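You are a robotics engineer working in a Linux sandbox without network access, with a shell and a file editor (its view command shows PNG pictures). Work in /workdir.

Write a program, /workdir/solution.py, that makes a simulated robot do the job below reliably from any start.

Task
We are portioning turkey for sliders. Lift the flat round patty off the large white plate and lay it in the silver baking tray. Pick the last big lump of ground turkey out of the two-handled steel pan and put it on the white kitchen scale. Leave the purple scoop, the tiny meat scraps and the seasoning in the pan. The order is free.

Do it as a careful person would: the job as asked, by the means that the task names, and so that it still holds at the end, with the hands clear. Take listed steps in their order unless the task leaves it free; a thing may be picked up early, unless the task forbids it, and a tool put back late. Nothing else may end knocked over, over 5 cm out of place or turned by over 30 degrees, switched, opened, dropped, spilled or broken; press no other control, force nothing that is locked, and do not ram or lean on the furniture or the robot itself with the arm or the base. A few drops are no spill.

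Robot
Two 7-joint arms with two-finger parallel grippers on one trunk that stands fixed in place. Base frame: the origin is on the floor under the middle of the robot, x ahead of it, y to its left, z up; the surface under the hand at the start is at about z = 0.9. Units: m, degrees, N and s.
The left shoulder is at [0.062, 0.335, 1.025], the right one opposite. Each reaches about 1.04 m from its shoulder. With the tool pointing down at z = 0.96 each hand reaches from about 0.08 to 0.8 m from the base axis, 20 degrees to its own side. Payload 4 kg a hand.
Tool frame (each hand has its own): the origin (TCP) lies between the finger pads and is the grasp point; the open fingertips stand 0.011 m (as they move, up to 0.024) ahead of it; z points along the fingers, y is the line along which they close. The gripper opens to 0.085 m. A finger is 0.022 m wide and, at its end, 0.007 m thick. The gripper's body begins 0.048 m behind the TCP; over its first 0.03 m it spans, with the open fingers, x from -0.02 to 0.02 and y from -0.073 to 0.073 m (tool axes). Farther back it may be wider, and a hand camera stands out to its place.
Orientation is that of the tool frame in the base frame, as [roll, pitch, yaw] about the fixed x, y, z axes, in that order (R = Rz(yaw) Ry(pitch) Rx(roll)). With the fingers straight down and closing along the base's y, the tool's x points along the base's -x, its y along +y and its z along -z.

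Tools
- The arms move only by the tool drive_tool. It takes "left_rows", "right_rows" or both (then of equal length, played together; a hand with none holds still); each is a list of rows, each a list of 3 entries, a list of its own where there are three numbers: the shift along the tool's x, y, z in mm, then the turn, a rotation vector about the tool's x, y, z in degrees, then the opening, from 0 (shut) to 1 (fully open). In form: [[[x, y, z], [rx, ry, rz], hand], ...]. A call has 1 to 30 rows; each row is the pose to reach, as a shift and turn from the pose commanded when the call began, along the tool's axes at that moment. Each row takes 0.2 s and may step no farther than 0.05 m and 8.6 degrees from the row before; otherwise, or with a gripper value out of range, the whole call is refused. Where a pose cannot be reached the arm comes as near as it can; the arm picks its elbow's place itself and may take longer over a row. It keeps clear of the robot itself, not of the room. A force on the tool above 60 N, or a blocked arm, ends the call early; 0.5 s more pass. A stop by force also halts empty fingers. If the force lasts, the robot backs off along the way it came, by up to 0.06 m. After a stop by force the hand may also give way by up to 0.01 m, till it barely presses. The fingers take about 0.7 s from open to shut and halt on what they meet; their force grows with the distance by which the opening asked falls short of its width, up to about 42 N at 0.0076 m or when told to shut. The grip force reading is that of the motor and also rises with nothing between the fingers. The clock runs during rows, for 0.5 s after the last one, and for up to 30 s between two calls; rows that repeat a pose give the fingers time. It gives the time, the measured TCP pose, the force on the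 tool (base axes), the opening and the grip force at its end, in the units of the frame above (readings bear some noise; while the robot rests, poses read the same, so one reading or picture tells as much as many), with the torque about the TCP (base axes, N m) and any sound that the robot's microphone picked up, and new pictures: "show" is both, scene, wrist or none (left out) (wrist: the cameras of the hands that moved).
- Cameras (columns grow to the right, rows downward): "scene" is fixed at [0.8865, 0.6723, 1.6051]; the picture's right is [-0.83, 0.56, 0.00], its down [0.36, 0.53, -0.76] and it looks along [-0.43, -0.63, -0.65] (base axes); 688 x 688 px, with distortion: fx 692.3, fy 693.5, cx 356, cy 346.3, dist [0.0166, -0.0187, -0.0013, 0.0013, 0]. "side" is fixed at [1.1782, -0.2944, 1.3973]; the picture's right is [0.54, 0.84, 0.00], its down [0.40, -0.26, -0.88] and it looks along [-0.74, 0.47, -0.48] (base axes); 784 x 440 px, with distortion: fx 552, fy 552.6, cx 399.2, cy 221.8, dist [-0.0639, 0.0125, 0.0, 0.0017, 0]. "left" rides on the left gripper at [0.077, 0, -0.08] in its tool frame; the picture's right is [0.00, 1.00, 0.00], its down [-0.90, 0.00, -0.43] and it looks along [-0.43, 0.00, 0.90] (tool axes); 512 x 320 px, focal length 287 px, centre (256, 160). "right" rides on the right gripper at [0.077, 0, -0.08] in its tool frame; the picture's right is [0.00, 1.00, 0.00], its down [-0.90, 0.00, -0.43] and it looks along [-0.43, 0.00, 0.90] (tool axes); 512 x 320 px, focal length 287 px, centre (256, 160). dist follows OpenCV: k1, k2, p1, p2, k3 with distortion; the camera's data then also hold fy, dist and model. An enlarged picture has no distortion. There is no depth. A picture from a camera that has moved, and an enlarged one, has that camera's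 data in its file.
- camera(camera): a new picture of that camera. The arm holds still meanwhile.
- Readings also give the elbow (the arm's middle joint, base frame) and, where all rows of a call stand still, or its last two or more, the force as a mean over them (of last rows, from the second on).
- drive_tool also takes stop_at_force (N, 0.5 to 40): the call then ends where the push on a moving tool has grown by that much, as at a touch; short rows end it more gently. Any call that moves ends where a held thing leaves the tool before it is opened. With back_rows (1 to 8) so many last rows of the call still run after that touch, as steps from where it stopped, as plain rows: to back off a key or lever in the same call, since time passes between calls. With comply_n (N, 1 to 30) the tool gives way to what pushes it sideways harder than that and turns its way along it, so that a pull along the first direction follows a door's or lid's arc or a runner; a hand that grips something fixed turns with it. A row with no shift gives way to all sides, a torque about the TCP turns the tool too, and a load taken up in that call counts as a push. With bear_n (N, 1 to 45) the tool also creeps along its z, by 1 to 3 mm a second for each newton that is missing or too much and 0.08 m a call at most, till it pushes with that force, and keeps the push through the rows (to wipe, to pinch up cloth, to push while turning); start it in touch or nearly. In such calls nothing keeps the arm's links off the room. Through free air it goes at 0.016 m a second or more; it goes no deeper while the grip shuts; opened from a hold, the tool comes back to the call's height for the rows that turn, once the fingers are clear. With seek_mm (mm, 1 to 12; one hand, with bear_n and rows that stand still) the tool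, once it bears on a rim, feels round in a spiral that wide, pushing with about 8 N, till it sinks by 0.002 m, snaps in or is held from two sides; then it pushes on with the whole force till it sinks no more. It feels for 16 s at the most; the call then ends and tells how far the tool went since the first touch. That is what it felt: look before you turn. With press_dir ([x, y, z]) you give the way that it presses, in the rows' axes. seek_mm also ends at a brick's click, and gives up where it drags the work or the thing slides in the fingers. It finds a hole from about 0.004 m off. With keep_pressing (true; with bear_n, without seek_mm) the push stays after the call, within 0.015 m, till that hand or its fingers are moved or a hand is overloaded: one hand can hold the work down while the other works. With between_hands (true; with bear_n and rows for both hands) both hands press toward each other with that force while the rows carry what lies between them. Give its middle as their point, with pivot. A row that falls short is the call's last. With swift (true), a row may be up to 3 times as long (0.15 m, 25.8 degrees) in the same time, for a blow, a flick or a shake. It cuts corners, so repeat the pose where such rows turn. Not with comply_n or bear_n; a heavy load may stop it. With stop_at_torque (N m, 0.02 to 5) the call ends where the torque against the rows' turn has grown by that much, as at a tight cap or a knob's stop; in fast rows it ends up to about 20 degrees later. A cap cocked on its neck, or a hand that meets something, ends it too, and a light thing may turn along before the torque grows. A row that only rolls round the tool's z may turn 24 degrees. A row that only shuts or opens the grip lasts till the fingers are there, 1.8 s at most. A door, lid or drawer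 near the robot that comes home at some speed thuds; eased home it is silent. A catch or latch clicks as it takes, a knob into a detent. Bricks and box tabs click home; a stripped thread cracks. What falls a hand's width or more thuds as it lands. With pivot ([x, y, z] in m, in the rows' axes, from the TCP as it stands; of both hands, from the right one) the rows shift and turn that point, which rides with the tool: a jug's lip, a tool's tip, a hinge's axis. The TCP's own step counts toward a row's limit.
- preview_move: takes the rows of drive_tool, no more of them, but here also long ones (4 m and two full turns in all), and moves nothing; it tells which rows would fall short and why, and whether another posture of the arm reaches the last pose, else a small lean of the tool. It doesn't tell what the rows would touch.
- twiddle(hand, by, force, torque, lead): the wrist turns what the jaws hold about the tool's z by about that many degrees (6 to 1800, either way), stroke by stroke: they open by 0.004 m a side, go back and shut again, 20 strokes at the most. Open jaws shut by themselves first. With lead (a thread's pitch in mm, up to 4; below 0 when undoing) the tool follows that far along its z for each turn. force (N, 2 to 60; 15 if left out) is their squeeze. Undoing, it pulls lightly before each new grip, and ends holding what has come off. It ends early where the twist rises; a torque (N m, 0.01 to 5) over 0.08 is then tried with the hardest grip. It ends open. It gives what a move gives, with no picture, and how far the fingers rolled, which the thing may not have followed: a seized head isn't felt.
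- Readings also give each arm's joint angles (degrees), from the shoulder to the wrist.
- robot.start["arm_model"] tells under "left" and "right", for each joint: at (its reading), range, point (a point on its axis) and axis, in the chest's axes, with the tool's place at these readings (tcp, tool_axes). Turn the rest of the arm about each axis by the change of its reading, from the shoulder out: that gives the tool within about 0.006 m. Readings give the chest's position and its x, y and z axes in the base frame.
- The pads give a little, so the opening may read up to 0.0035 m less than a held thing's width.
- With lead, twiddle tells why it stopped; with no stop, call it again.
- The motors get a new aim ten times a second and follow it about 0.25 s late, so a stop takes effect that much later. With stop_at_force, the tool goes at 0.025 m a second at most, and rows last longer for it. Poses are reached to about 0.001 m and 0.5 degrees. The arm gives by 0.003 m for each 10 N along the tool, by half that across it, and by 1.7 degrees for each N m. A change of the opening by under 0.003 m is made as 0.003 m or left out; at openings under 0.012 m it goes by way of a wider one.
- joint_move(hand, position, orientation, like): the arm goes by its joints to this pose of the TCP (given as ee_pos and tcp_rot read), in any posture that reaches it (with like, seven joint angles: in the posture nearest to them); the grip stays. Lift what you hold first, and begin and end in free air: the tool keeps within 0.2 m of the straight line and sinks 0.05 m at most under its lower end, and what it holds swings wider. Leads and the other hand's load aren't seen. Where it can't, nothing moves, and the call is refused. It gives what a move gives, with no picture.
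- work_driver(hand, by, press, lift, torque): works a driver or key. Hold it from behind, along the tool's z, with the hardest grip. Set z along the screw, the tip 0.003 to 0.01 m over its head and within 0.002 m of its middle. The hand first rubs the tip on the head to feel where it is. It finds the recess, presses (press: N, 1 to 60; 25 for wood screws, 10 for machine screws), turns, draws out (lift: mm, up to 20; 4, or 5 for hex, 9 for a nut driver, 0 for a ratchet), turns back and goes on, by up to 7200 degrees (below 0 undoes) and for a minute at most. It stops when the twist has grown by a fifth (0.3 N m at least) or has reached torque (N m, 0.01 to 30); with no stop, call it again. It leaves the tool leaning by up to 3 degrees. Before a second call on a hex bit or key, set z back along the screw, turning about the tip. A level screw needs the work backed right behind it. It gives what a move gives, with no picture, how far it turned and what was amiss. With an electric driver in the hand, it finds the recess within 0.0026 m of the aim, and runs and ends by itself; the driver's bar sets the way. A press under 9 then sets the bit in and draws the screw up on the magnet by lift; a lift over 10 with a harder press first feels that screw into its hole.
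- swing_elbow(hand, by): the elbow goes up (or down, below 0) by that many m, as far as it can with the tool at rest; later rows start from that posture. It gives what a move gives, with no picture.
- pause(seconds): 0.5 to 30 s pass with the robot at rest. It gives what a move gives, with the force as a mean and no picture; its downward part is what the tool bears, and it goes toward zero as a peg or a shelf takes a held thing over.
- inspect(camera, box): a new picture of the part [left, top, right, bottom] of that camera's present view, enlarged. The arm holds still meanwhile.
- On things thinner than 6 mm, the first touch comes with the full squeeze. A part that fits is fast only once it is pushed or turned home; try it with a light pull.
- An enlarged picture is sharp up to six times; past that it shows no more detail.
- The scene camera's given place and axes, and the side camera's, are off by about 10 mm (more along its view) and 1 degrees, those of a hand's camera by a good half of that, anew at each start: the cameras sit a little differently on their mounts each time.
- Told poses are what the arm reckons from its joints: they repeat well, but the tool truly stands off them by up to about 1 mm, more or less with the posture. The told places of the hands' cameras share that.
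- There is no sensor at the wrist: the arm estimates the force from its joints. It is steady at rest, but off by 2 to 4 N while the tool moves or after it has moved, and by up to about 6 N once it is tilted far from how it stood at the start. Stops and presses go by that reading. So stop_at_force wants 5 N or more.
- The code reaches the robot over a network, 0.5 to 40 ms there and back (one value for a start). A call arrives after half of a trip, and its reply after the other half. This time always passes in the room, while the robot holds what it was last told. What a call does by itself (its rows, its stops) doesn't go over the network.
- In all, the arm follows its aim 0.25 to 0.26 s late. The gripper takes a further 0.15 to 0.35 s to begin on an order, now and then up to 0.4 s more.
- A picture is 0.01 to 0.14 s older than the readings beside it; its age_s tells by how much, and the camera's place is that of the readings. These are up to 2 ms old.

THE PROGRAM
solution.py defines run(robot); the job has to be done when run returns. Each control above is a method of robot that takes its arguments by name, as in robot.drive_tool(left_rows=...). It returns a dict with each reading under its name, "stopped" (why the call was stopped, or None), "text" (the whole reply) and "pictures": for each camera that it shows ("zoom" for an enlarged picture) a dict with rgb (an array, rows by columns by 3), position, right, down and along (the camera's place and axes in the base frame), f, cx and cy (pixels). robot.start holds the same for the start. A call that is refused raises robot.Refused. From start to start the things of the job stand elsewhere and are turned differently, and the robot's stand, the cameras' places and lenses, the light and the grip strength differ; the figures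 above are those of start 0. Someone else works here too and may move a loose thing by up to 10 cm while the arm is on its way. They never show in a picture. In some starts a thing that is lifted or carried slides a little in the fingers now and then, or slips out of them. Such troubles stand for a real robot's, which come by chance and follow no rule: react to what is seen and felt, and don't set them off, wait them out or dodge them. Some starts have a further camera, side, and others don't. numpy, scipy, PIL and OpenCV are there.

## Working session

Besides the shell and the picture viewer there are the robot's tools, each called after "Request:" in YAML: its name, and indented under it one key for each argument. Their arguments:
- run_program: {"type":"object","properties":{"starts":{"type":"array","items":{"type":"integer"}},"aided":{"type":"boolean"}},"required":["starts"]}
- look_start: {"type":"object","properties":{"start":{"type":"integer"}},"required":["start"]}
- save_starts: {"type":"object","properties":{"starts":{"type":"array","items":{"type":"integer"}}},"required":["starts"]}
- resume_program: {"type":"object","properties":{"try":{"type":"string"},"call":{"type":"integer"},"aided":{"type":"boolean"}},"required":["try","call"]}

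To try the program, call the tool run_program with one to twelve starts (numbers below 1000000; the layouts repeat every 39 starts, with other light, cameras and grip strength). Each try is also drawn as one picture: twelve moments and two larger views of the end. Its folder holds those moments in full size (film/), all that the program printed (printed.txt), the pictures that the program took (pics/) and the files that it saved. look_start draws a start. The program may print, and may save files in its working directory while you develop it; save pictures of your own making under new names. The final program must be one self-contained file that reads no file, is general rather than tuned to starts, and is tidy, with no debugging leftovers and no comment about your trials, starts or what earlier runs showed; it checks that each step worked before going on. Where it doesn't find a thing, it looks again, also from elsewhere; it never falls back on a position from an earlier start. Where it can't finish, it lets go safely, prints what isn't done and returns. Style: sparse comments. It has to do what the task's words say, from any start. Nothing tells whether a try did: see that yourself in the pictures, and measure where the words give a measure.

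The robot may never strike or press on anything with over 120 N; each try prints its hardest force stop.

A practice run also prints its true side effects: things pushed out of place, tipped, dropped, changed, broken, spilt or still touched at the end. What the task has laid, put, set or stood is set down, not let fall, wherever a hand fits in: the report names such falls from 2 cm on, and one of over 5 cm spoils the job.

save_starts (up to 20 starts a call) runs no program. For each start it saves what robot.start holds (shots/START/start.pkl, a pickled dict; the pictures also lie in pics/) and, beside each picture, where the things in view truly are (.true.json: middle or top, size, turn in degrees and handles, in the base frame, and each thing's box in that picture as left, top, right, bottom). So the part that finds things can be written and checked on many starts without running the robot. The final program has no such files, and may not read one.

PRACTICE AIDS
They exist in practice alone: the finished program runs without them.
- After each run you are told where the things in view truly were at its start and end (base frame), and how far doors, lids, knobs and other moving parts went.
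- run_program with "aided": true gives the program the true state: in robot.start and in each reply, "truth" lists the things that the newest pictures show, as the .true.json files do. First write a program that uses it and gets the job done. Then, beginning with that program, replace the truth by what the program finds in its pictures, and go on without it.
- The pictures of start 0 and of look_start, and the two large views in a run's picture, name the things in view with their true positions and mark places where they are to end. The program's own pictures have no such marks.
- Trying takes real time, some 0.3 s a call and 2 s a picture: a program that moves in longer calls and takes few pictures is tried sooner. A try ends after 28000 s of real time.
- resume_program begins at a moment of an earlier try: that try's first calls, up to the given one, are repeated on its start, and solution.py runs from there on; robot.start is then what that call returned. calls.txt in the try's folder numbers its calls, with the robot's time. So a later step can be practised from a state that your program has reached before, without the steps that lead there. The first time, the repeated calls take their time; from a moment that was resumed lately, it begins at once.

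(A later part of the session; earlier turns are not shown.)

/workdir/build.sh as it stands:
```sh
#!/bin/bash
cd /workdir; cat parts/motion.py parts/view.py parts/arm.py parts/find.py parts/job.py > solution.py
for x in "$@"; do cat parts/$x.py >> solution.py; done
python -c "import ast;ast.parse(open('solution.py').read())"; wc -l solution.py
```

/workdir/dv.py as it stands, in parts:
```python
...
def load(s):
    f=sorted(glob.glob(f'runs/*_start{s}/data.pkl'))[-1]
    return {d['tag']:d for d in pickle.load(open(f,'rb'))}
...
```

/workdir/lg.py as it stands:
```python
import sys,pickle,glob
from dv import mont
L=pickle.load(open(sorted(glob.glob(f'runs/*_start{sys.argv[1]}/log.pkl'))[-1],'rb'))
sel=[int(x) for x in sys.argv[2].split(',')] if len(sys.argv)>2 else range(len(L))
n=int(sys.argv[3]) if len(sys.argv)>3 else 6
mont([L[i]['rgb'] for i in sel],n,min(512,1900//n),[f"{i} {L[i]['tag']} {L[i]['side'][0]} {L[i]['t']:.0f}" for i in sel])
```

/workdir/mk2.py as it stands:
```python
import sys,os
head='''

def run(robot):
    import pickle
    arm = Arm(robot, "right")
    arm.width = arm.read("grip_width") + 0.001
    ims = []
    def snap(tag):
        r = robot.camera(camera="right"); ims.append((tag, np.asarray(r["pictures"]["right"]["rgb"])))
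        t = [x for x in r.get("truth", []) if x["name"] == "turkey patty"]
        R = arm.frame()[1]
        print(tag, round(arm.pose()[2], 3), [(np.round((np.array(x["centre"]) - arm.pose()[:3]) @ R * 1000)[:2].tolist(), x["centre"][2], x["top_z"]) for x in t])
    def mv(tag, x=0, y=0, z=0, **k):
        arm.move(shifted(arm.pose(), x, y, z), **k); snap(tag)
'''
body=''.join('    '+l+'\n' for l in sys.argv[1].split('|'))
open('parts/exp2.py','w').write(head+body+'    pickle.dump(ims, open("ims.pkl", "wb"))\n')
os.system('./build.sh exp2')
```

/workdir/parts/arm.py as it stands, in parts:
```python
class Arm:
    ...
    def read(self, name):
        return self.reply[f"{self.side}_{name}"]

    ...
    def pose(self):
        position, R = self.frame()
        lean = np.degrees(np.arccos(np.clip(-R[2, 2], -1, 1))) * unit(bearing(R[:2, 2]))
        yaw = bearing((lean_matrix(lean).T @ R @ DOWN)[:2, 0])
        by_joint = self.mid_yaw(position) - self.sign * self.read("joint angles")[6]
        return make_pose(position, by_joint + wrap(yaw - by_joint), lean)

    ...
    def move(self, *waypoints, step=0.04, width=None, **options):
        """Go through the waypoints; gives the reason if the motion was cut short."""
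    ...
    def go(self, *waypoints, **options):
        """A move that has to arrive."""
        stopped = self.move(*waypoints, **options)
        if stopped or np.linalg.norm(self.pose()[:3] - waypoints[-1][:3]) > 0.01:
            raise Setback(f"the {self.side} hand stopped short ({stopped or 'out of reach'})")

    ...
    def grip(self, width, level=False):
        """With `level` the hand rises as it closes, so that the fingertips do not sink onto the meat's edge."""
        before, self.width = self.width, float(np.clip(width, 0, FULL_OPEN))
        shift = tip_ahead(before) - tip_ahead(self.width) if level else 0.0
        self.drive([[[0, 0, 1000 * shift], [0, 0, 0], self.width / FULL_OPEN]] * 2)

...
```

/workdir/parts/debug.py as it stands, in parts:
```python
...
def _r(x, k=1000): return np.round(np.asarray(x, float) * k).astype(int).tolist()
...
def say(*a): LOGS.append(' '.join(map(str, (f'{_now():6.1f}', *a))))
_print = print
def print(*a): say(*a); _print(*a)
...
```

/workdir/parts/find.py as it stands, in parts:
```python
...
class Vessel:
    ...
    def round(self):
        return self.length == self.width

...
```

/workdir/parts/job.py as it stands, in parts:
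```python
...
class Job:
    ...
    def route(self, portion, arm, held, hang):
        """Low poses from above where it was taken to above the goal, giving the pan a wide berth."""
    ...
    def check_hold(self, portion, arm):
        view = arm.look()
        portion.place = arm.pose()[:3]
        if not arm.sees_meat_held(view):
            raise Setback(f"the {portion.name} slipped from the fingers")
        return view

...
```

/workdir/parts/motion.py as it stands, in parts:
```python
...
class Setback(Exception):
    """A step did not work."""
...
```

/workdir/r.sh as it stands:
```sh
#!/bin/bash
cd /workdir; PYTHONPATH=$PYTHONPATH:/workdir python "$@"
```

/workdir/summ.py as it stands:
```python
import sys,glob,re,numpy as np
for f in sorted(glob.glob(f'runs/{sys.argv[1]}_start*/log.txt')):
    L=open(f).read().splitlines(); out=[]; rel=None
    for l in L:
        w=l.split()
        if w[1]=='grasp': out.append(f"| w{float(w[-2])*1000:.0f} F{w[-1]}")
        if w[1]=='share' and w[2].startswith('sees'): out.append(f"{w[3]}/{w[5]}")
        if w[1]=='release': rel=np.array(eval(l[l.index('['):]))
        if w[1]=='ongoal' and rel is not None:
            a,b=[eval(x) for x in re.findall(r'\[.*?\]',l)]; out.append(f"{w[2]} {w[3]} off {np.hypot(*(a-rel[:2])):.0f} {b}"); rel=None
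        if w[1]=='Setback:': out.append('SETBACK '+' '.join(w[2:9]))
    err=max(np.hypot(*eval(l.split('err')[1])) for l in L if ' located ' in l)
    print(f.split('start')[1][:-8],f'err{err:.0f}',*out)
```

Request:
run_program:
  starts: [501,512,523,534,545,556,567,578,589,600,611,622]

```text
start 501: the program ran to its end; ended at 168 s after 133 calls; force stops 0; side effects: none; picture: runs/029_start501/film.png
truly, at the start (base frame, m): turkey patty middle [0.695, -0.102, 0.915]; baking tray middle [0.365, 0.259, 0.909], turned 97.0 degrees; ground turkey lump middle [0.783, 0.197, 0.936]; kitchen scale pan top [0.38, -0.112, 0.918], turned 0.0 degrees; kitchen scale middle [0.38, -0.13, 0.909], turned 0.0 degrees; kitchen scale tare button middle [0.435, -0.216, 0.919], slid to -0.0 (shut 0.0, open 0.002); purple portion scoop middle [0.654, 0.127, 0.984], turned 45.0 degrees; white patty plate middle [0.64, -0.134, 0.912], turned -90.0 degrees; ground turkey scrap middle [0.665, 0.256, 0.935]
truly, at the end (base frame, m): turkey patty middle [0.372, 0.19, 0.913]; baking tray middle [0.365, 0.259, 0.909], turned 97.0 degrees; ground turkey lump middle [0.371, -0.106, 0.935]; kitchen scale pan top [0.38, -0.112, 0.918], turned 0.0 degrees
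truly, parts that move: kitchen scale tare button slides from 0 (shut) to 2 (open) mm: -0 at the start, -0 to -0 on the way, -0 at the end
Done: lump to the scale.
Done: patty to the tray.

start 512: the program ran to its end; ended at 176 s after 135 calls; force stops 0; side effects: none; picture: runs/029_start512/film.png
truly, at the start (base frame, m): turkey patty middle [0.745, -0.102, 0.915]; baking tray middle [0.396, 0.237, 0.909], turned -87.0 degrees; ground turkey lump middle [0.833, 0.197, 0.936]; kitchen scale pan top [0.43, -0.112, 0.918], turned 0.0 degrees; kitchen scale middle [0.43, -0.13, 0.909], turned 0.0 degrees; kitchen scale tare button middle [0.485, -0.216, 0.919], slid to -0.0 (shut 0.0, open 0.002); white patty plate middle [0.69, -0.134, 0.912], turned -90.0 degrees; purple portion scoop middle [0.704, 0.127, 0.984], turned 45.0 degrees; parsley leaf middle [0.752, 0.128, 0.92], turned -90.0 degrees; parsley leaf middle [0.762, 0.131, 0.92], turned -90.0 degrees
truly, at the end (base frame, m): turkey patty middle [0.398, 0.171, 0.913]; baking tray middle [0.396, 0.237, 0.909], turned -87.0 degrees; ground turkey lump middle [0.44, -0.114, 0.934]; kitchen scale pan top [0.43, -0.112, 0.918], turned 0.0 degrees
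truly, parts that move: kitchen scale tare button slides from 0 (shut) to 2 (open) mm: -0 at the start, -0 to -0 on the way, -0 at the end
Done: lump to the scale.
Done: patty to the tray.

start 523: the program ran to its end; ended at 169 s after 133 calls; force stops 0; side effects: none; picture: runs/029_start523/film.png
truly, at the start (base frame, m): turkey patty middle [0.695, -0.152, 0.915]; baking tray middle [0.397, 0.195, 0.909], turned 95.0 degrees; ground turkey lump middle [0.783, 0.147, 0.936]; kitchen scale pan top [0.38, -0.162, 0.918], turned 0.0 degrees; kitchen scale middle [0.38, -0.18, 0.909], turned 0.0 degrees; kitchen scale tare button middle [0.435, -0.266, 0.919], slid to -0.0 (shut 0.0, open 0.002); white patty plate middle [0.64, -0.184, 0.912], turned -90.0 degrees; purple portion scoop middle [0.654, 0.077, 0.984], turned 45.0 degrees; parsley leaf middle [0.722, 0.074, 0.92], turned -90.0 degrees; ground turkey scrap middle [0.665, 0.206, 0.935]; ground turkey scrap middle [0.694, 0.213, 0.923]
truly, at the end (base frame, m): turkey patty middle [0.402, 0.128, 0.913]; baking tray middle [0.397, 0.195, 0.909], turned 95.0 degrees; ground turkey lump middle [0.381, -0.163, 0.935]; kitchen scale pan top [0.38, -0.162, 0.918], turned 0.0 degrees
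truly, parts that move: kitchen scale tare button slides from 0 (shut) to 2 (open) mm: -0 at the start, -0 to -0 on the way, -0 at the end
Done: lump to the scale.
Done: patty to the tray.

start 534: the program ran to its end; ended at 172 s after 133 calls; force stops 0; side effects: none; picture: runs/029_start534/film.png
truly, at the start (base frame, m): turkey patty middle [0.645, -0.152, 0.915]; baking tray middle [0.357, 0.244, 0.909], turned -90.0 degrees; ground turkey lump middle [0.733, 0.147, 0.936]; kitchen scale pan top [0.33, -0.162, 0.918], turned 0.0 degrees; kitchen scale tare button middle [0.385, -0.266, 0.919], slid to -0.0 (shut 0.0, open 0.002); kitchen scale middle [0.33, -0.18, 0.909], turned 0.0 degrees; white patty plate middle [0.59, -0.184, 0.912], turned -90.0 degrees; purple portion scoop middle [0.604, 0.077, 0.984], turned 45.0 degrees; ground turkey scrap middle [0.615, 0.206, 0.935]; ground turkey scrap middle [0.644, 0.213, 0.923]; parsley leaf middle [0.672, 0.074, 0.92], turned -90.0 degrees; steel mixing pan middle [0.701, 0.15, 0.969], turned -90.0 degrees; parsley leaf middle [0.682, 0.237, 0.92], turned -90.0 degrees; patty press middle [0.735, -0.405, 0.937], turned -90.0 degrees
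truly, at the end (base frame, m): turkey patty middle [0.352, 0.177, 0.913]; baking tray middle [0.357, 0.244, 0.909], turned -90.0 degrees; ground turkey lump middle [0.327, -0.162, 0.936]; kitchen scale pan top [0.33, -0.162, 0.918], turned 0.0 degrees; kitchen scale tare button middle [0.385, -0.266, 0.919], slid to -0.0 (shut 0.0, open 0.002)
truly, parts that move: kitchen scale tare button slides from 0 (shut) to 2 (open) mm: -0 at the start, -0 to -0 on the way, -0 at the end
Done: lump to the scale.
Done: patty to the tray.

start 545: the program ran to its end; ended at 171 s after 135 calls; force stops 0; side effects: none; picture: runs/029_start545/film.png
truly, at the start (base frame, m): turkey patty middle [0.695, -0.102, 0.915]; baking tray middle [0.375, 0.26, 0.909], turned 79.0 degrees; ground turkey lump middle [0.783, 0.197, 0.936]; kitchen scale pan top [0.38, -0.112, 0.918], turned 0.0 degrees; kitchen scale middle [0.38, -0.13, 0.909], turned 0.0 degrees; kitchen scale tare button middle [0.435, -0.216, 0.919], slid to -0.0 (shut 0.0, open 0.002); purple portion scoop middle [0.654, 0.127, 0.984], turned 45.0 degrees; ground turkey scrap middle [0.665, 0.256, 0.935]; ground turkey scrap middle [0.694, 0.263, 0.923]; white patty plate middle [0.64, -0.134, 0.912], turned -90.0 degrees; steel mixing pan middle [0.751, 0.2, 0.969], turned -90.0 degrees; parsley leaf middle [0.722, 0.124, 0.92], turned -90.0 degrees; parsley leaf middle [0.732, 0.287, 0.92], turned -90.0 degrees; bamboo chopping board middle [0.756, 0.221, 0.908], turned -90.0 degrees
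truly, at the end (base frame, m): turkey patty middle [0.361, 0.198, 0.913]; baking tray middle [0.375, 0.26, 0.909], turned 79.0 degrees; ground turkey lump middle [0.38, -0.114, 0.935]; kitchen scale pan top [0.38, -0.112, 0.918], turned 0.0 degrees
truly, parts that move: kitchen scale tare button slides from 0 (shut) to 2 (open) mm: -0 at the start, -0 to -0 on the way, -0 at the end
Done: lump to the scale.
Done: patty to the tray.

start 556: the program ran to its end; ended at 177 s after 135 calls; force stops 0; side effects: none; picture: runs/029_start556/film.png
truly, at the start (base frame, m): turkey patty middle [0.745, -0.152, 0.915]; baking tray middle [0.425, 0.174, 0.909], turned -96.0 degrees; ground turkey lump middle [0.833, 0.147, 0.936]; kitchen scale pan top [0.43, -0.162, 0.918], turned 0.0 degrees; kitchen scale middle [0.43, -0.18, 0.909], turned 0.0 degrees; kitchen scale tare button middle [0.485, -0.266, 0.919], slid to -0.0 (shut 0.0, open 0.002); purple portion scoop middle [0.704, 0.077, 0.984], turned 45.0 degrees
truly, at the end (base frame, m): turkey patty middle [0.422, 0.111, 0.913]; baking tray middle [0.425, 0.174, 0.909], turned -96.0 degrees; ground turkey lump middle [0.437, -0.164, 0.935]; kitchen scale pan top [0.43, -0.162, 0.918], turned 0.0 degrees
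truly, parts that move: kitchen scale tare button slides from 0 (shut) to 2 (open) mm: -0 at the start, -0 to -0 on the way, -0 at the end
Done: lump to the scale.
Done: patty to the tray.

start 567: the program ran to its end; ended at 175 s after 138 calls; force stops 0; side effects: none; picture: runs/029_start567/film.png
truly, at the start (base frame, m): turkey patty middle [0.745, -0.152, 0.915]; baking tray middle [0.461, 0.167, 0.909], turned -91.0 degrees; ground turkey lump middle [0.833, 0.147, 0.936]; kitchen scale pan top [0.43, -0.162, 0.918], turned 0.0 degrees; kitchen scale middle [0.43, -0.18, 0.909], turned 0.0 degrees; kitchen scale tare button middle [0.485, -0.266, 0.919], slid to -0.0 (shut 0.0, open 0.002); purple portion scoop middle [0.704, 0.077, 0.984], turned 45.0 degrees; ground turkey scrap middle [0.715, 0.206, 0.935]
truly, at the end (base frame, m): turkey patty middle [0.449, 0.099, 0.913]; baking tray middle [0.461, 0.167, 0.909], turned -91.0 degrees; ground turkey lump middle [0.439, -0.168, 0.935]; kitchen scale pan top [0.43, -0.162, 0.918], turned 0.0 degrees
truly, parts that move: kitchen scale tare button slides from 0 (shut) to 2 (open) mm: -0 at the start, -0 to -0 on the way, -0 at the end
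Done: lump to the scale.
Done: patty to the tray.

start 578: the program ran to its end; ended at 168 s after 134 calls; force stops 0; side effects: none; picture: runs/029_start578/film.png
truly, at the start (base frame, m): turkey patty middle [0.695, -0.152, 0.915]; baking tray middle [0.372, 0.302, 0.909], turned 89.0 degrees; ground turkey lump middle [0.783, 0.147, 0.936]; kitchen scale pan top [0.38, -0.162, 0.918], turned 0.0 degrees; kitchen scale middle [0.38, -0.18, 0.909], turned 0.0 degrees; kitchen scale tare button middle [0.435, -0.266, 0.919], slid to -0.0 (shut 0.0, open 0.002); purple portion scoop middle [0.654, 0.077, 0.984], turned 45.0 degrees; ground turkey scrap middle [0.665, 0.206, 0.935]; ground turkey scrap middle [0.694, 0.213, 0.923]; white patty plate middle [0.64, -0.184, 0.912], turned -90.0 degrees; parsley leaf middle [0.732, 0.237, 0.92], turned -90.0 degrees; steel mixing pan middle [0.751, 0.15, 0.969], turned -90.0 degrees; parsley leaf middle [0.722, 0.074, 0.92], turned -90.0 degrees
truly, at the end (base frame, m): turkey patty middle [0.366, 0.237, 0.913]; baking tray middle [0.372, 0.302, 0.909], turned 89.0 degrees; ground turkey lump middle [0.384, -0.168, 0.935]; kitchen scale pan top [0.38, -0.162, 0.918], turned 0.0 degrees
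truly, parts that move: kitchen scale tare button slides from 0 (shut) to 2 (open) mm: -0 at the start, -0 to -0 on the way, -0 at the end
Done: lump to the scale.
Done: patty to the tray.

start 589: the program ran to its end; ended at 174 s after 133 calls; force stops 0; side effects: none; picture: runs/029_start589/film.png
truly, at the start (base frame, m): turkey patty middle [0.695, -0.152, 0.915]; baking tray middle [0.348, 0.174, 0.909], turned 93.0 degrees; ground turkey lump middle [0.783, 0.147, 0.936]; kitchen scale pan top [0.38, -0.162, 0.918], turned 0.0 degrees; kitchen scale middle [0.38, -0.18, 0.909], turned 0.0 degrees; kitchen scale tare button middle [0.435, -0.266, 0.919], slid to -0.0 (shut 0.0, open 0.002); purple portion scoop middle [0.654, 0.077, 0.984], turned 45.0 degrees; white patty plate middle [0.64, -0.184, 0.912], turned -90.0 degrees; ground turkey scrap middle [0.665, 0.206, 0.935]
truly, at the end (base frame, m): turkey patty middle [0.353, 0.108, 0.913]; baking tray middle [0.348, 0.174, 0.909], turned 93.0 degrees; ground turkey lump middle [0.382, -0.164, 0.935]; kitchen scale pan top [0.38, -0.162, 0.918], turned 0.0 degrees
truly, parts that move: kitchen scale tare button slides from 0 (shut) to 2 (open) mm: -0 at the start, -0 to -0 on the way, -0 at the end
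Done: lump to the scale.
Done: patty to the tray.

start 600: the program ran to its end; ended at 242 s after 197 calls; force stops 0; side effects: none; picture: runs/029_start600/film.png
truly, at the start (base frame, m): turkey patty middle [0.745, -0.202, 0.915]; baking tray middle [0.441, 0.148, 0.909], turned -93.0 degrees; ground turkey lump middle [0.833, 0.098, 0.936]; kitchen scale pan top [0.43, -0.212, 0.918], turned 0.0 degrees; kitchen scale middle [0.43, -0.23, 0.909], turned 0.0 degrees; kitchen scale tare button middle [0.485, -0.316, 0.919], slid to -0.0 (shut 0.0, open 0.002); white patty plate middle [0.69, -0.233, 0.912], turned -90.0 degrees; purple portion scoop middle [0.704, 0.027, 0.984], turned 45.0 degrees
truly, at the end (base frame, m): turkey patty middle [0.433, 0.085, 0.913]; baking tray middle [0.441, 0.148, 0.909], turned -93.0 degrees; ground turkey lump middle [0.438, -0.215, 0.935]; kitchen scale pan top [0.43, -0.212, 0.918], turned 0.0 degrees; kitchen scale tare button middle [0.485, -0.316, 0.919], slid to -0.0 (shut 0.0, open 0.002)
truly, parts that move: kitchen scale tare button slides from 0 (shut) to 2 (open) mm: -0 at the start, -0 to -0 on the way, -0 at the end
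Setback: the patty slipped from the fingers.
Done: lump to the scale.
Done: patty to the tray.

start 611: the program ran to its end; ended at 172 s after 133 calls; force stops 0; side effects: none; picture: runs/029_start611/film.png
truly, at the start (base frame, m): turkey patty middle [0.745, -0.152, 0.915]; baking tray middle [0.436, 0.318, 0.909], turned 90.0 degrees; ground turkey lump middle [0.833, 0.147, 0.936]; kitchen scale pan top [0.43, -0.162, 0.918], turned 0.0 degrees; kitchen scale middle [0.43, -0.18, 0.909], turned 0.0 degrees; kitchen scale tare button middle [0.485, -0.266, 0.919], slid to -0.0 (shut 0.0, open 0.002); purple portion scoop middle [0.704, 0.077, 0.984], turned 45.0 degrees; ground turkey scrap middle [0.715, 0.206, 0.935]; ground turkey scrap middle [0.744, 0.213, 0.923]; parsley leaf middle [0.782, 0.237, 0.92], turned -90.0 degrees; steel mixing pan middle [0.801, 0.15, 0.969], turned -90.0 degrees; white patty plate middle [0.69, -0.184, 0.912], turned -90.0 degrees
truly, at the end (base frame, m): turkey patty middle [0.43, 0.246, 0.913]; baking tray middle [0.436, 0.318, 0.909], turned 90.0 degrees; ground turkey lump middle [0.435, -0.164, 0.935]; kitchen scale pan top [0.43, -0.162, 0.918], turned 0.0 degrees
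truly, parts that move: kitchen scale tare button slides from 0 (shut) to 2 (open) mm: -0 at the start, -0 to -0 on the way, -0 at the end
Done: lump to the scale.
Done: patty to the tray.

start 622: the program ran to its end; ended at 168 s after 133 calls; force stops 0; side effects: none; picture: runs/029_start622/film.png
truly, at the start (base frame, m): turkey patty middle [0.695, -0.152, 0.915]; baking tray middle [0.39, 0.239, 0.909], turned 86.0 degrees; ground turkey lump middle [0.783, 0.147, 0.936]; kitchen scale pan top [0.38, -0.162, 0.918], turned 0.0 degrees; kitchen scale middle [0.38, -0.18, 0.909], turned 0.0 degrees; kitchen scale tare button middle [0.435, -0.266, 0.919], slid to -0.0 (shut 0.0, open 0.002); white patty plate middle [0.64, -0.184, 0.912], turned -90.0 degrees; purple portion scoop middle [0.654, 0.077, 0.984], turned 45.0 degrees; parsley leaf middle [0.722, 0.074, 0.92], turned -90.0 degrees; ground turkey scrap middle [0.665, 0.206, 0.935]; steel mixing pan middle [0.751, 0.15, 0.969], turned -90.0 degrees; ground turkey scrap middle [0.694, 0.213, 0.923]
truly, at the end (base frame, m): turkey patty middle [0.385, 0.173, 0.913]; baking tray middle [0.39, 0.239, 0.909], turned 86.0 degrees; ground turkey lump middle [0.377, -0.163, 0.935]; kitchen scale pan top [0.38, -0.162, 0.918], turned 0.0 degrees
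truly, parts that move: kitchen scale tare button slides from 0 (shut) to 2 (open) mm: -0 at the start, -0 to -0 on the way, -0 at the end
Done: lump to the scale.
Done: patty to the tray.
```

```bash
cd /workdir && python summ.py 029
```

```text
501 err18 | w17 F3.9 0.87/2.3 1.0/1.8 lump True off 9 [55, 42, 956] | w43 F0.9 1.0/1.1 0.97/0.9 patty True off 2 [72, 49, 925]
512 err39 | w15 F2.7 1.0/2.0 1.0/1.4 lump True off 9 [59, 35, 955] | w42 F1.0 1.0/0.8 1.0/0.7 patty True off 2 [76, 54, 922]
523 err47 | w19 F2.6 0.87/1.4 1.0/1.3 lump True off 3 [56, 32, 955] | w42 F1.6 1.0/0.9 0.87/0.6 patty True off 3 [73, 52, 922]
534 err36 | w18 F3.8 1.0/2.4 1.0/1.6 lump True off 4 [56, 27, 959] | w42 F1.0 1.0/1.3 1.0/1.2 patty True off 3 [75, 50, 923]
545 err42 | w18 F3.0 0.9/1.7 1.0/1.0 lump True off 3 [57, 32, 956] | w37 F1.8 1.0/0.6 0.93/0.9 patty True off 2 [77, 49, 922]
556 err19 | w15 F3.2 0.77/1.4 0.93/1.0 lump True off 10 [57, 34, 958] | w43 F1.3 1.0/0.4 1.0/0.0 patty True off 2 [74, 52, 923]
567 err78 | w15 F2.9 0.9/2.1 1.0/2.0 lump True off 14 [55, 35, 958] | w43 F1.2 1.0/0.6 1.0/0.5 patty True off 2 [68, 46, 922]
578 err43 | w17 F2.6 0.97/1.7 1.0/1.2 lump True off 4 [58, 33, 956] | w39 F1.1 1.0/1.6 0.97/0.3 patty True off 1 [77, 53, 928]
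589 err23 | w18 F3.6 0.87/1.8 1.0/0.8 lump True off 3 [55, 31, 956] | w42 F1.1 1.0/0.9 1.0/0.5 patty True off 4 [72, 47, 925]
600 err16 | w16 F3.5 0.9/1.9 1.0/2.0 lump True off 9 [58, 31, 961] | w44 F0.9 1.0/3.1 0.0/0.1 SETBACK the patty slipped from the fingers. 0.0/0.1 patty False off 421 [68, 44, 929] | w36 F1.7 1.0/1.4 1.0/0.8 patty True off 7 [72, 41, 925]
611 err13 | w16 F2.9 0.57/1.8 0.93/0.9 lump True off 7 [58, 34, 958] | w42 F1.3 1.0/0.8 1.0/0.5 patty True off 0 [74, 49, 922]
622 err9 | w18 F2.8 0.83/1.7 1.0/1.1 lump True off 2 [56, 31, 956] | w43 F1.2 1.0/1.0 1.0/0.4 patty True off 1 [73, 52, 922]
```

```bash
cd /workdir; sed -n '/plan patty/,$p' runs/029_start600/log.txt | grep -v "match" | cut -c1-150; ./r.sh lg.py 600 22,23,24,25,26,28,30,32,34,36,37,39 4
```

```text
 111.6 plan patty [747, -201, 919] [-155.     3.6    1.7] [59, 81, 23]
 113.6   share close_in 1.0 force 0.1
 119.9   pieces [([749, -198], [62, 60, 925], 114)]
 119.9 plan patty [747, -199, 919] [-151.     3.5    1.9] [60, 82, 22]
 122.0   share close_in 1.0 force 0.0
 125.7   moved right [747, -201, 920] aim z 908 stopped in row 8 (right hand): the force on the tool changed
 129.0   moved right [746, -201, 926] aim z 891 stopped in row 3 (right hand): the force on the tool changed
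 137.6 grasp [746, -201, 930] hang 23 w 0.0436 0.9
 138.9   share sees_meat_held 1.0 force 3.1
 142.4   share sees_meat_held 0.0 force 0.1
 142.4 Setback: the patty slipped from the fingers.
 142.4   share sees_meat_held 0.0 force 0.1
 142.4 release right [434, 87, 947]
 159.3   pieces []
 171.0   pieces [([443, -209], [51, 30, 956], 3)]
 176.3   pieces [([447, -212], [56, 31, 958], 6), ([725, -203], [45, 32, 928], 24)]
 181.6   pieces [([457, -210], [50, 16, 932], 9), ([744, -198], [68, 44, 929], 111)]
 181.6 ongoal patty False [744, -198] [68, 44, 929]
 181.6 plan patty [742, -199, 924] [-159.     3.     1.2] [44, 66, 23]
 183.5   share close_in 1.0 force 0.0
 188.9   pieces [([745, -198], [69, 45, 926], 114)]
 188.9 plan patty [742, -199, 924] [-156.     3.     1.3] [45, 67, 23]
 190.6   share close_in 1.0 force 0.0
 193.5   moved right [743, -200, 925] aim z 914 stopped in row 8 (right hand): the force on the tool changed
 196.8   moved right [743, -200, 929] aim z 895 stopped in row 3 (right hand): the force on the tool changed
 202.0 grasp [742, -200, 932] hang 24 w 0.0363 1.7
 202.8   share sees_meat_held 1.0 force 1.4
 206.3   share sees_meat_held 1.0 force 0.8
 208.4   moved right [435, 88, 928] aim z 926 stopped in row 5 (right hand): the force on the tool changed
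 208.4 release right [435, 88, 928]
 225.4   pieces [([441, 91], [72, 41, 925], 153)]
 225.4 ongoal patty True [441, 91] [72, 41, 925]
 238.1   pieces [([445, -214], [58, 32, 958], 3)]
 238.1 ongoal lump True [445, -214] [58, 32, 958]
 242.2 Done: lump to the scale.
 242.2 Done: patty to the tray.
```

View /tmp/m.png

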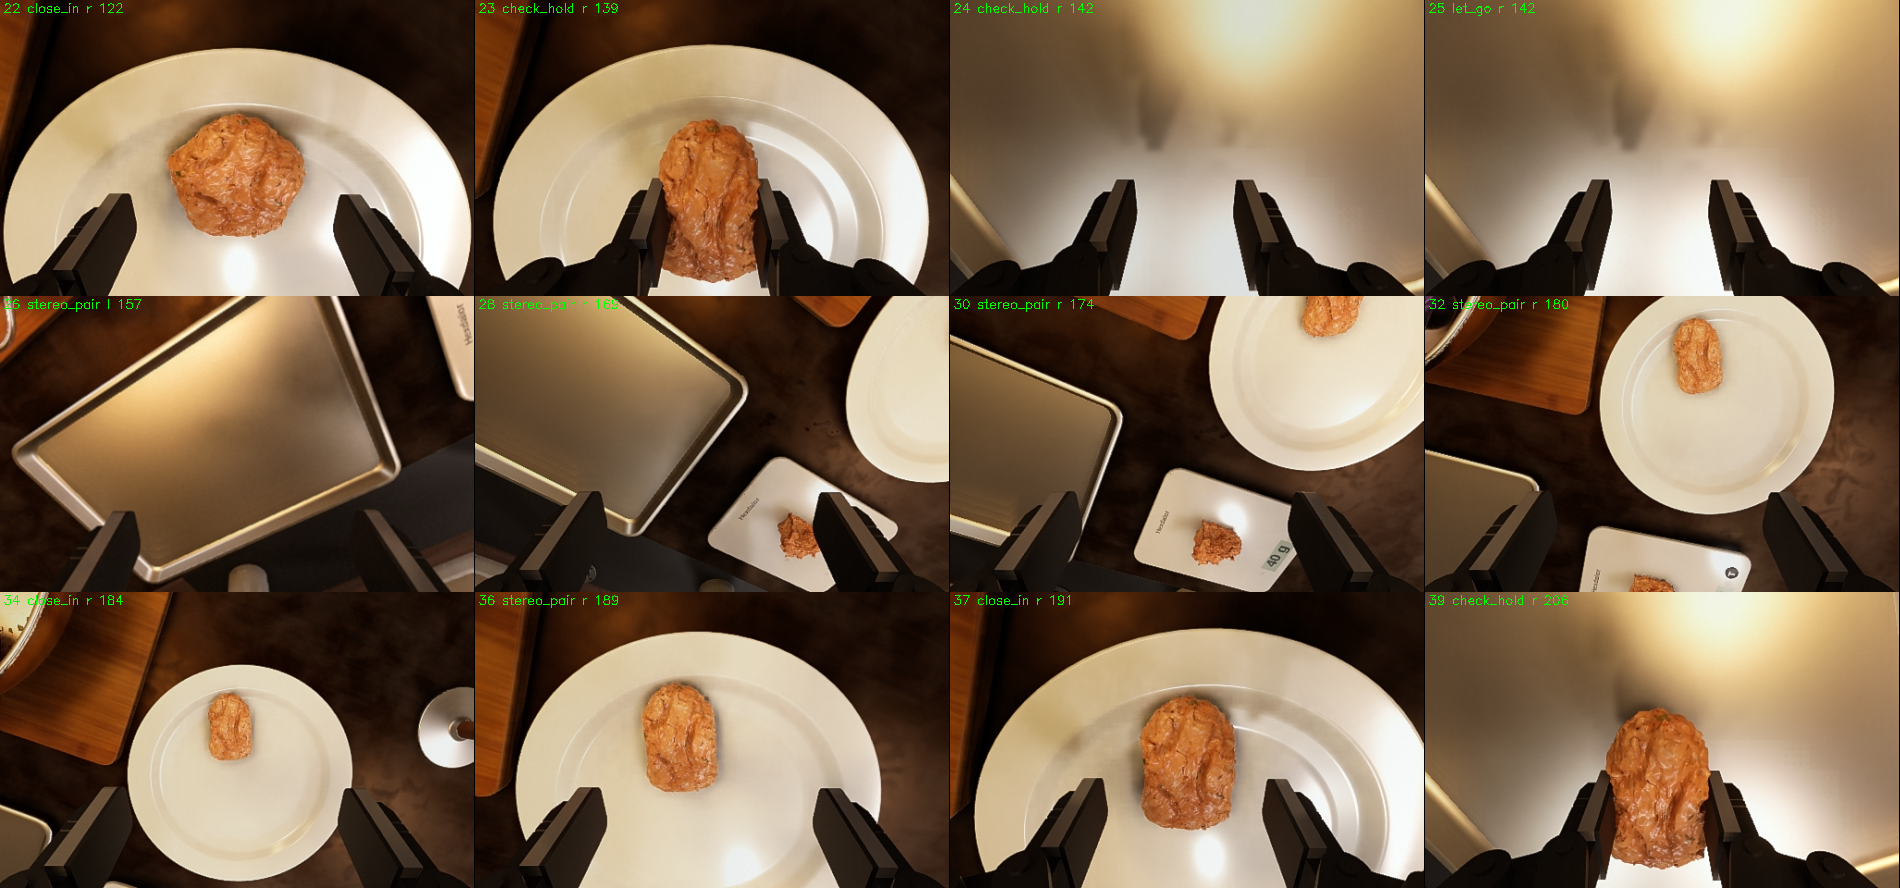

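```bash
cd /workdir && python - <<'EOF'
import pickle,glob,re
for f in sorted(glob.glob('runs/029_start*/log.pkl')):
    L=pickle.load(open(f,'rb')); T=open(f[:-3]+'txt').read()
    g=re.findall(r' *([\d.]+) grasp .* w ([\d.]+) ([\d.]+)',T)
    H=[(round(e['t'],1),e['width'],e['force']) for e in L if e['tag']=='check_hold']
    print(f.split('start')[1][:-8], [(x[1],[ (round(h[0]-float(x[0]),1),h[1]) for h in H[2*k:2*k+2]]) for k,x in enumerate(g)])
EOF
sed -n '96,112p' runs/029_start600/calls.txt
```

```text
501 [('0.0167', [(1.4, 0.0165), (5.3, 0.0161)]), ('0.0429', [(0.7, 0.0429), (3.7, 0.0429)])]
512 [('0.0151', [(1.5, 0.0149), (5.3, 0.0144)]), ('0.0424', [(0.7, 0.0424), (4.2, 0.042)])]
523 [('0.0191', [(1.4, 0.0189), (5.1, 0.0189)]), ('0.0416', [(0.7, 0.0416), (3.4, 0.0416)])]
534 [('0.0185', [(1.4, 0.018), (5.4, 0.018)]), ('0.0425', [(0.7, 0.0425), (4.3, 0.0425)])]
545 [('0.0175', [(1.3, 0.0171), (5.2, 0.0171)]), ('0.0371', [(0.9, 0.0367), (3.9, 0.0367)])]
556 [('0.0152', [(1.4, 0.0148), (6.0, 0.0148)]), ('0.0428', [(0.8, 0.0428), (3.6, 0.0428)])]
567 [('0.0154', [(1.3, 0.0147), (5.3, 0.0147)]), ('0.0432', [(0.9, 0.0429), (3.5, 0.0429)])]
578 [('0.0173', [(1.4, 0.0173), (6.0, 0.0168)]), ('0.0389', [(0.7, 0.0389), (3.9, 0.0389)])]
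589 [('0.0179', [(1.5, 0.0177), (6.1, 0.0177)]), ('0.0421', [(0.9, 0.0421), (4.5, 0.0421)])]
600 [('0.0155', [(1.6, 0.0152), (5.3, 0.0149)]), ('0.0436', [(1.3, 0.0347), (4.8, 0.0432)]), ('0.0363', [(0.8, 0.036), (4.3, 0.036)])]
611 [('0.0158', [(1.3, 0.0155), (5.8, 0.0151)]), ('0.0421', [(0.8, 0.0421), (4.8, 0.0421)])]
622 [('0.0179', [(1.5, 0.0176), (5.2, 0.0176)]), ('0.0432', [(0.7, 0.0432), (3.7, 0.0429)])]
96 123.6 s drive_tool
97 125.7 s drive_tool
98 126.5 s drive_tool
99 127.9 s drive_tool
100 129.0 s drive_tool
101 129.8 s drive_tool
102 131.2 s drive_tool
103 132.5 s drive_tool
104 133.7 s drive_tool
105 135.0 s drive_tool
106 136.3 s drive_tool
107 137.6 s drive_tool
108 138.9 s drive_tool
109 138.9 s camera
110 142.4 s drive_tool
111 142.4 s camera
112 142.5 s camera
```

```bash
cd /workdir && python mk2.py 'print(robot.start["text"][:400])|arm.width = arm.read("grip_width")|for k in range(3):|    mv("side", x=0.03 * (-1) ** k); print(arm.read("grip_width"), arm.read("grip_force"))|arm.touch_down(shifted(arm.pose(), z=0.036)); snap("down")|arm.grip(0.075); mv("up",z=-0.06,step=0.015)'
```

```text
816 solution.py
```

Request:
resume_program:
  try: "runs/029_start600"
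  call: 108
  aided: true

```text
start 600: the program ran to its end; ended at 147 s after 11 calls; force stops 0; side effects: none; picture: runs/030_start600/film.png
truly, at the start (base frame, m): turkey patty middle [0.745, -0.202, 0.915]; baking tray middle [0.441, 0.148, 0.909], turned -93.0 degrees; ground turkey lump middle [0.833, 0.098, 0.936]; kitchen scale pan top [0.43, -0.212, 0.918], turned 0.0 degrees; kitchen scale middle [0.43, -0.23, 0.909], turned 0.0 degrees; kitchen scale tare button middle [0.485, -0.316, 0.919], slid to -0.0 (shut 0.0, open 0.002); white patty plate middle [0.69, -0.233, 0.912], turned -90.0 degrees; purple portion scoop middle [0.704, 0.027, 0.984], turned 45.0 degrees
truly, at the end (base frame, m): turkey patty middle [0.74, -0.201, 0.916]; baking tray middle [0.441, 0.148, 0.909], turned -93.0 degrees; ground turkey lump middle [0.438, -0.215, 0.935]; kitchen scale pan top [0.43, -0.212, 0.918], turned 0.0 degrees; white patty plate middle [0.69, -0.233, 0.912], turned -90.0 degrees; purple portion scoop middle [0.704, 0.027, 0.984], turned 45.0 degrees; parsley leaf middle [0.772, 0.024, 0.92], turned -90.0 degrees; parsley leaf middle [0.752, 0.029, 0.92], turned -90.0 degrees; parsley leaf middle [0.761, 0.032, 0.92], turned -90.0 degrees; onion bit middle [0.754, 0.05, 0.921], turned -90.0 degrees; steel mixing pan middle [0.801, 0.1, 0.969], turned -90.0 degrees; parsley leaf middle [0.888, 0.088, 0.92], turned -90.0 degrees; kitchen scale tare button middle [0.485, -0.316, 0.919], slid to -0.0 (shut 0.0, open 0.002); parsley leaf middle [0.859, 0.106, 0.92], turned -90.0 degrees; bamboo chopping board middle [0.805, 0.121, 0.908], turned -90.0 degrees; parsley leaf middle [0.732, 0.131, 0.92], turned -90.0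 degrees
truly, parts that move: kitchen scale tare button slides from 0 (shut) to 2 (open) mm: -0 at the start, -0 to -0 on the way, -0 at the end
time_s: 138.9
left_ee_pos: [0.3025, 0.5991, 1.2033]
left_tcp_rot: [-179.8, 0.2, 19.7]
left_ft_force: [0.7, -1.2, -1.4]
left_moment: [0.09, 0.19, -0.01]
left_grip_width: 0.0851
left_grip_force: 0.0
left_joint angles: [-6.9, 9.1, 51.9, 70.6, -7.1, 103.6, 37.1]
left_elbow: [0.13, 0.3461, 1.4387]
right_ee_pos: [0.7439, -0.2023, 0.9668]
right_tcp_rot: [179.7, -5.6, 29.2]
right_ft_force: [-0.8, 0.2, -1.
side 0.97 [([-42.0, -5.0], 0.916, 0.927)]
0.0343 0.1
side 0.964 [([-12.0, -4.0], 0.916, 0.927)]
0.0343 0.1
side 0.97 [([-41.0, -4.0], 0.916, 0.927)]
0.0343 0.1
down 0.942 [([-42.0, -6.0], 0.916, 0.927)]
up 1.0 [([-44.0, -5.0], 0.916, 0.927)]
```

```bash
cd /workdir && cat > parts/fault.py <<'EOF'


_deliver = Job.deliver
_dropped = set()
def _faulty(self, portion, arm, grip, hang):
    if portion.name in _dropped:
        return _deliver(self, portion, arm, grip, hang)
    _dropped.add(portion.name)
    rng = np.random.default_rng(int(self.robot.start["pictures"]["scene"]["rgb"][::7, ::7].astype(int).sum()) + len(portion.name))
    lifted, *way = self.route(portion, arm, arm.pose(), hang)
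    arm.go(lifted); portion.trail = [lifted]
    self.check_hold(portion, arm)
    stops = np.array([lifted, *way]); s = rng.uniform(0, len(way)); k = int(s)
    mid = stops[k] + (s - k) * (stops[k + 1] - stops[k])
    arm.move(*way[:k], mid, step=0.048)
    w = arm.width; say('FAULT', portion.name, round(s, 1), _r(mid[:3])); _print('FAULT', portion.name, _r(mid[:3]))
    arm.grip(w + 0.015); arm.move(*way[k:], step=0.048, width=w)
    portion.trail += way
    self.check_hold(portion, arm)
    raise Setback('still held')
Job.deliver = _faulty
EOF
./build.sh debug fault
```

```text
869 solution.py
```

Request:
run_program:
  starts: [0,1,2,3,4,5,6,7]
  aided: true

```text
start 0: the program ran to its end; ended at 332 s after 248 calls; force stops 0; side effects: none; picture: runs/031_start0/film.png
truly, at the start (base frame, m): turkey patty middle [0.745, -0.102, 0.915]; baking tray middle [0.441, 0.227, 0.909], turned -89.0 degrees; ground turkey lump middle [0.833, 0.197, 0.936]; kitchen scale pan top [0.43, -0.112, 0.918], turned 0.0 degrees; kitchen scale tare button middle [0.485, -0.216, 0.919], slid to -0.0 (shut 0.0, open 0.002); kitchen scale middle [0.43, -0.13, 0.909], turned 0.0 degrees; white patty plate middle [0.69, -0.134, 0.912], turned -90.0 degrees; purple portion scoop middle [0.704, 0.127, 0.984], turned 45.0 degrees
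truly, at the end (base frame, m): turkey patty middle [0.452, 0.161, 0.914]; baking tray middle [0.441, 0.227, 0.909], turned -89.0 degrees; ground turkey lump middle [0.408, -0.119, 0.927]; kitchen scale pan top [0.43, -0.112, 0.918], turned 0.0 degrees
truly, parts that move: kitchen scale tare button slides from 0 (shut) to 2 (open) mm: -0 at the start, -0 to -0 on the way, -0 at the end
FAULT lump [500, 186, 1008]
Setback: the lump slipped from the fingers.
FAULT patty [577, -50, 968]
Setback: the patty slipped from the fingers.
Done: lump to the scale.
Done: patty to the tray.

start 1: the program ran to its end; ended at 262 s after 225 calls; force stops 0; side effects: none; picture: runs/031_start1/film.png
truly, at the start (base frame, m): turkey patty middle [0.695, -0.152, 0.915]; baking tray middle [0.356, 0.298, 0.909], turned 85.0 degrees; ground turkey lump middle [0.783, 0.147, 0.936]; kitchen scale pan top [0.38, -0.162, 0.918], turned 0.0 degrees; kitchen scale middle [0.38, -0.18, 0.909], turned 0.0 degrees; kitchen scale tare button middle [0.435, -0.266, 0.919], slid to -0.0 (shut 0.0, open 0.002); purple portion scoop middle [0.654, 0.077, 0.984], turned 45.0 degrees; white patty plate middle [0.64, -0.184, 0.912], turned -90.0 degrees; ground turkey scrap middle [0.665, 0.206, 0.935]; ground turkey scrap middle [0.694, 0.213, 0.923]
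truly, at the end (base frame, m): turkey patty middle [0.372, 0.288, 0.913]; baking tray middle [0.356, 0.298, 0.909], turned 85.0 degrees; ground turkey lump middle [0.355, -0.16, 0.927]; kitchen scale pan top [0.38, -0.162, 0.918], turned 0.0 degrees
truly, parts that move: kitchen scale tare button slides from 0 (shut) to 2 (open) mm: -0 at the start, -0 to -0 on the way, -0 at the end
FAULT lump [405, -112, 989]
Setback: still held.
FAULT patty [424, 82, 963]
Setback: the patty slipped from the fingers.
Done: lump to the scale.
Done: patty to the tray.

start 2: the program ran to its end; ended at 265 s after 225 calls; force stops 0; side effects: none; picture: runs/031_start2/film.png
truly, at the start (base frame, m): turkey patty middle [0.695, -0.102, 0.915]; baking tray middle [0.4, 0.311, 0.909], turned -94.0 degrees; ground turkey lump middle [0.783, 0.197, 0.936]; kitchen scale pan top [0.38, -0.112, 0.918], turned 0.0 degrees; kitchen scale middle [0.38, -0.13, 0.909], turned 0.0 degrees; kitchen scale tare button middle [0.435, -0.216, 0.919], slid to -0.0 (shut 0.0, open 0.002); white patty plate middle [0.64, -0.134, 0.912], turned -90.0 degrees; purple portion scoop middle [0.654, 0.127, 0.984], turned 45.0 degrees
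truly, at the end (base frame, m): turkey patty middle [0.406, 0.317, 0.913]; baking tray middle [0.4, 0.311, 0.909], turned -94.0 degrees; ground turkey lump middle [0.38, -0.105, 0.936]; kitchen scale pan top [0.38, -0.112, 0.918], turned 0.0 degrees
truly, parts that move: kitchen scale tare button slides from 0 (shut) to 2 (open) mm: -0 at the start, -0 to -0 on the way, -0 at the end; dial turns from 0 (shut) to 355 (open) degrees: 0 at the start, 0 to 0 on the way, 0 at the end
FAULT lump [420, 160, 989]
Setback: the lump slipped from the fingers.
FAULT patty [419, 170, 963]
Setback: the patty slipped from the fingers.
Done: lump to the scale.
Done: patty to the tray.

start 3: the program ran to its end; ended at 279 s after 238 calls; force stops 0; side effects: none; picture: runs/031_start3/film.png
truly, at the start (base frame, m): turkey patty middle [0.695, -0.102, 0.915]; baking tray middle [0.4, 0.348, 0.909], turned 95.0 degrees; ground turkey lump middle [0.783, 0.197, 0.936]; kitchen scale pan top [0.38, -0.112, 0.918], turned 0.0 degrees; kitchen scale middle [0.38, -0.13, 0.909], turned 0.0 degrees; kitchen scale tare button middle [0.435, -0.216, 0.919], slid to -0.0 (shut 0.0, open 0.002); purple portion scoop middle [0.654, 0.127, 0.984], turned 45.0 degrees; white patty plate middle [0.64, -0.134, 0.912], turned -90.0 degrees; ground turkey scrap middle [0.665, 0.256, 0.935]
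truly, at the end (base frame, m): turkey patty middle [0.397, 0.347, 0.913]; baking tray middle [0.4, 0.352, 0.909], turned 95.0 degrees; ground turkey lump middle [0.378, -0.108, 0.936]; kitchen scale pan top [0.38, -0.112, 0.918], turned 0.0 degrees
truly, parts that move: kitchen scale tare button slides from 0 (shut) to 2 (open) mm: -0 at the start, -0 to -0 on the way, -0 at the end
FAULT lump [430, 79, 989]
Setback: the lump slipped from the fingers.
FAULT patty [414, 160, 963]
Setback: the patty slipped from the fingers.
Done: lump to the scale.
Done: patty to the tray.

start 4: the program ran to its end; ended at 279 s after 233 calls; force stops 0; side effects: none; picture: runs/031_start4/film.png
truly, at the start (base frame, m): turkey patty middle [0.695, -0.152, 0.915]; baking tray middle [0.348, 0.174, 0.909], turned 93.0 degrees; ground turkey lump middle [0.783, 0.147, 0.936]; kitchen scale pan top [0.38, -0.162, 0.918], turned 0.0 degrees; kitchen scale middle [0.38, -0.18, 0.909], turned 0.0 degrees; kitchen scale tare button middle [0.435, -0.266, 0.919], slid to -0.0 (shut 0.0, open 0.002); purple portion scoop middle [0.654, 0.077, 0.984], turned 45.0 degrees; white patty plate middle [0.64, -0.184, 0.912], turned -90.0 degrees; ground turkey scrap middle [0.665, 0.206, 0.935]; ground turkey scrap middle [0.694, 0.213, 0.923]; steel mixing pan middle [0.751, 0.15, 0.969], turned -90.0 degrees; parsley leaf middle [0.722, 0.074, 0.92], turned -90.0 degrees; parsley leaf middle [0.732, 0.237, 0.92], turned -90.0 degrees; bamboo chopping board middle [0.756, 0.171, 0.908], turned -90.0 degrees; parsley leaf middle [0.809, 0.156, 0.92], turned -90.0 degrees
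truly, at the end (base frame, m): turkey patty middle [0.353, 0.103, 0.913]; baking tray middle [0.348, 0.174, 0.909], turned 93.0 degrees; ground turkey lump middle [0.386, -0.155, 0.936]; kitchen scale pan top [0.38, -0.162, 0.918], turned 0.0 degrees
truly, parts that move: kitchen scale tare button slides from 0 (shut) to 2 (open) mm: -0 at the start, -0 to -0 on the way, -0 at the end
FAULT lump [430, 40, 989]
Setback: the lump slipped from the fingers.
FAULT patty [486, -63, 963]
Setback: the patty slipped from the fingers.
Done: lump to the scale.
Done: patty to the tray.

start 5: the program ran to its end; ended at 437 s after 417 calls; force stops 0; side effects: none; picture: runs/031_start5/film.png
truly, at the start (base frame, m): turkey patty middle [0.745, -0.102, 0.915]; baking tray middle [0.396, 0.237, 0.909], turned -87.0 degrees; ground turkey lump middle [0.833, 0.198, 0.936]; kitchen scale pan top [0.43, -0.112, 0.918], turned 0.0 degrees; kitchen scale middle [0.43, -0.13, 0.909], turned 0.0 degrees; kitchen scale tare button middle [0.485, -0.216, 0.919], slid to -0.0 (shut 0.0, open 0.002); purple portion scoop middle [0.704, 0.127, 0.984], turned 45.0 degrees; ground turkey scrap middle [0.715, 0.256, 0.935]; ground turkey scrap middle [0.744, 0.263, 0.923]; steel mixing pan middle [0.801, 0.2, 0.969], turned -90.0 degrees; parsley leaf middle [0.772, 0.124, 0.92], turned -90.0 degrees; white patty plate middle [0.69, -0.133, 0.912], turned -90.0 degrees; parsley leaf middle [0.782, 0.288, 0.92], turned -90.0 degrees
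truly, at the end (base frame, m): turkey patty middle [0.409, 0.164, 0.912]; baking tray middle [0.396, 0.237, 0.909], turned -87.0 degrees; ground turkey lump middle [0.505, 0.098, 0.914]; kitchen scale pan top [0.43, -0.112, 0.918], turned 0.0 degrees
truly, parts that move: kitchen scale tare button slides from 0 (shut) to 2 (open) mm: -0 at the start, -0 to -0 on the way, -0 at the end
FAULT lump [485, 65, 992]
Setback: the lump slipped from the fingers.
Setback: the lump slipped from the fingers.
Setback: the lump slipped from the fingers.
Setback: the lump slipped from the fingers.
Setback: the lump slipped from the fingers.
Setback: the lump slipped from the fingers.
Setback: the lump slipped from the fingers.
Setback: the lump slipped from the fingers.
FAULT patty [395, 166, 955]
Setback: still held.
Not done: lump to the scale.
Done: patty to the tray.

start 6: the program ran to its end; ended at 213 s after 176 calls; force stops 0; side effects: none; picture: runs/031_start6/film.png
truly, at the start (base frame, m): turkey patty middle [0.695, -0.152, 0.915]; baking tray middle [0.388, 0.24, 0.909], turned -95.0 degrees; ground turkey lump middle [0.783, 0.147, 0.936]; kitchen scale pan top [0.38, -0.162, 0.918], turned 0.0 degrees; kitchen scale middle [0.38, -0.18, 0.909], turned 0.0 degrees; purple portion scoop middle [0.654, 0.077, 0.984], turned 45.0 degrees; kitchen scale tare button middle [0.435, -0.266, 0.919], slid to -0.0 (shut 0.0, open 0.002); ground turkey scrap middle [0.665, 0.206, 0.935]; ground turkey scrap middle [0.694, 0.213, 0.923]; steel mixing pan middle [0.751, 0.15, 0.969], turned -90.0 degrees; parsley leaf middle [0.732, 0.237, 0.92], turned -90.0 degrees; white patty plate middle [0.64, -0.184, 0.912], turned -90.0 degrees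; bamboo chopping board middle [0.756, 0.171, 0.908], turned -90.0 degrees
truly, at the end (base frame, m): turkey patty middle [0.382, 0.168, 0.912]; baking tray middle [0.388, 0.24, 0.909], turned -95.0 degrees; ground turkey lump middle [0.386, -0.165, 0.936]; kitchen scale pan top [0.38, -0.162, 0.918], turned 0.0 degrees
truly, parts that move: kitchen scale tare button slides from 0 (shut) to 2 (open) mm: -0 at the start, -0 to -0 on the way, -0 at the end
FAULT lump [421, -91, 987]
Setback: the lump slipped from the fingers.
FAULT patty [382, 174, 946]
Setback: still held.
Done: lump to the scale.
Done: patty to the tray.

start 7: the program ran to its end; ended at 319 s after 251 calls; force stops 0; side effects: none; picture: runs/031_start7/film.png
truly, at the start (base frame, m): turkey patty middle [0.745, -0.202, 0.915]; baking tray middle [0.425, 0.189, 0.909], turned -76.0 degrees; ground turkey lump middle [0.833, 0.097, 0.936]; kitchen scale pan top [0.43, -0.212, 0.918], turned 0.0 degrees; kitchen scale middle [0.43, -0.23, 0.909], turned 0.0 degrees; kitchen scale tare button middle [0.485, -0.316, 0.919], slid to -0.0 (shut 0.0, open 0.002); purple portion scoop middle [0.704, 0.027, 0.984], turned 45.0 degrees; white patty plate middle [0.69, -0.234, 0.912], turned -90.0 degrees; ground turkey scrap middle [0.715, 0.156, 0.935]
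truly, at the end (base frame, m): turkey patty middle [0.433, 0.129, 0.913]; baking tray middle [0.425, 0.189, 0.909], turned -76.0 degrees; ground turkey lump middle [0.433, -0.213, 0.936]; kitchen scale pan top [0.43, -0.212, 0.918], turned 0.0 degrees; kitchen scale tare button middle [0.485, -0.316, 0.919], slid to -0.0 (shut 0.0, open 0.002)
truly, parts that move: kitchen scale tare button slides from 0 (shut) to 2 (open) mm: -0 at the start, -0 to -0 on the way, -0 at the end
FAULT lump [462, 58, 990]
Setback: the lump slipped from the fingers.
FAULT patty [560, -138, 964]
Setback: the patty slipped from the fingers.
Setback: the hand has no room to take the patty.
Done: lump to the scale.
Done: patty to the tray.
```

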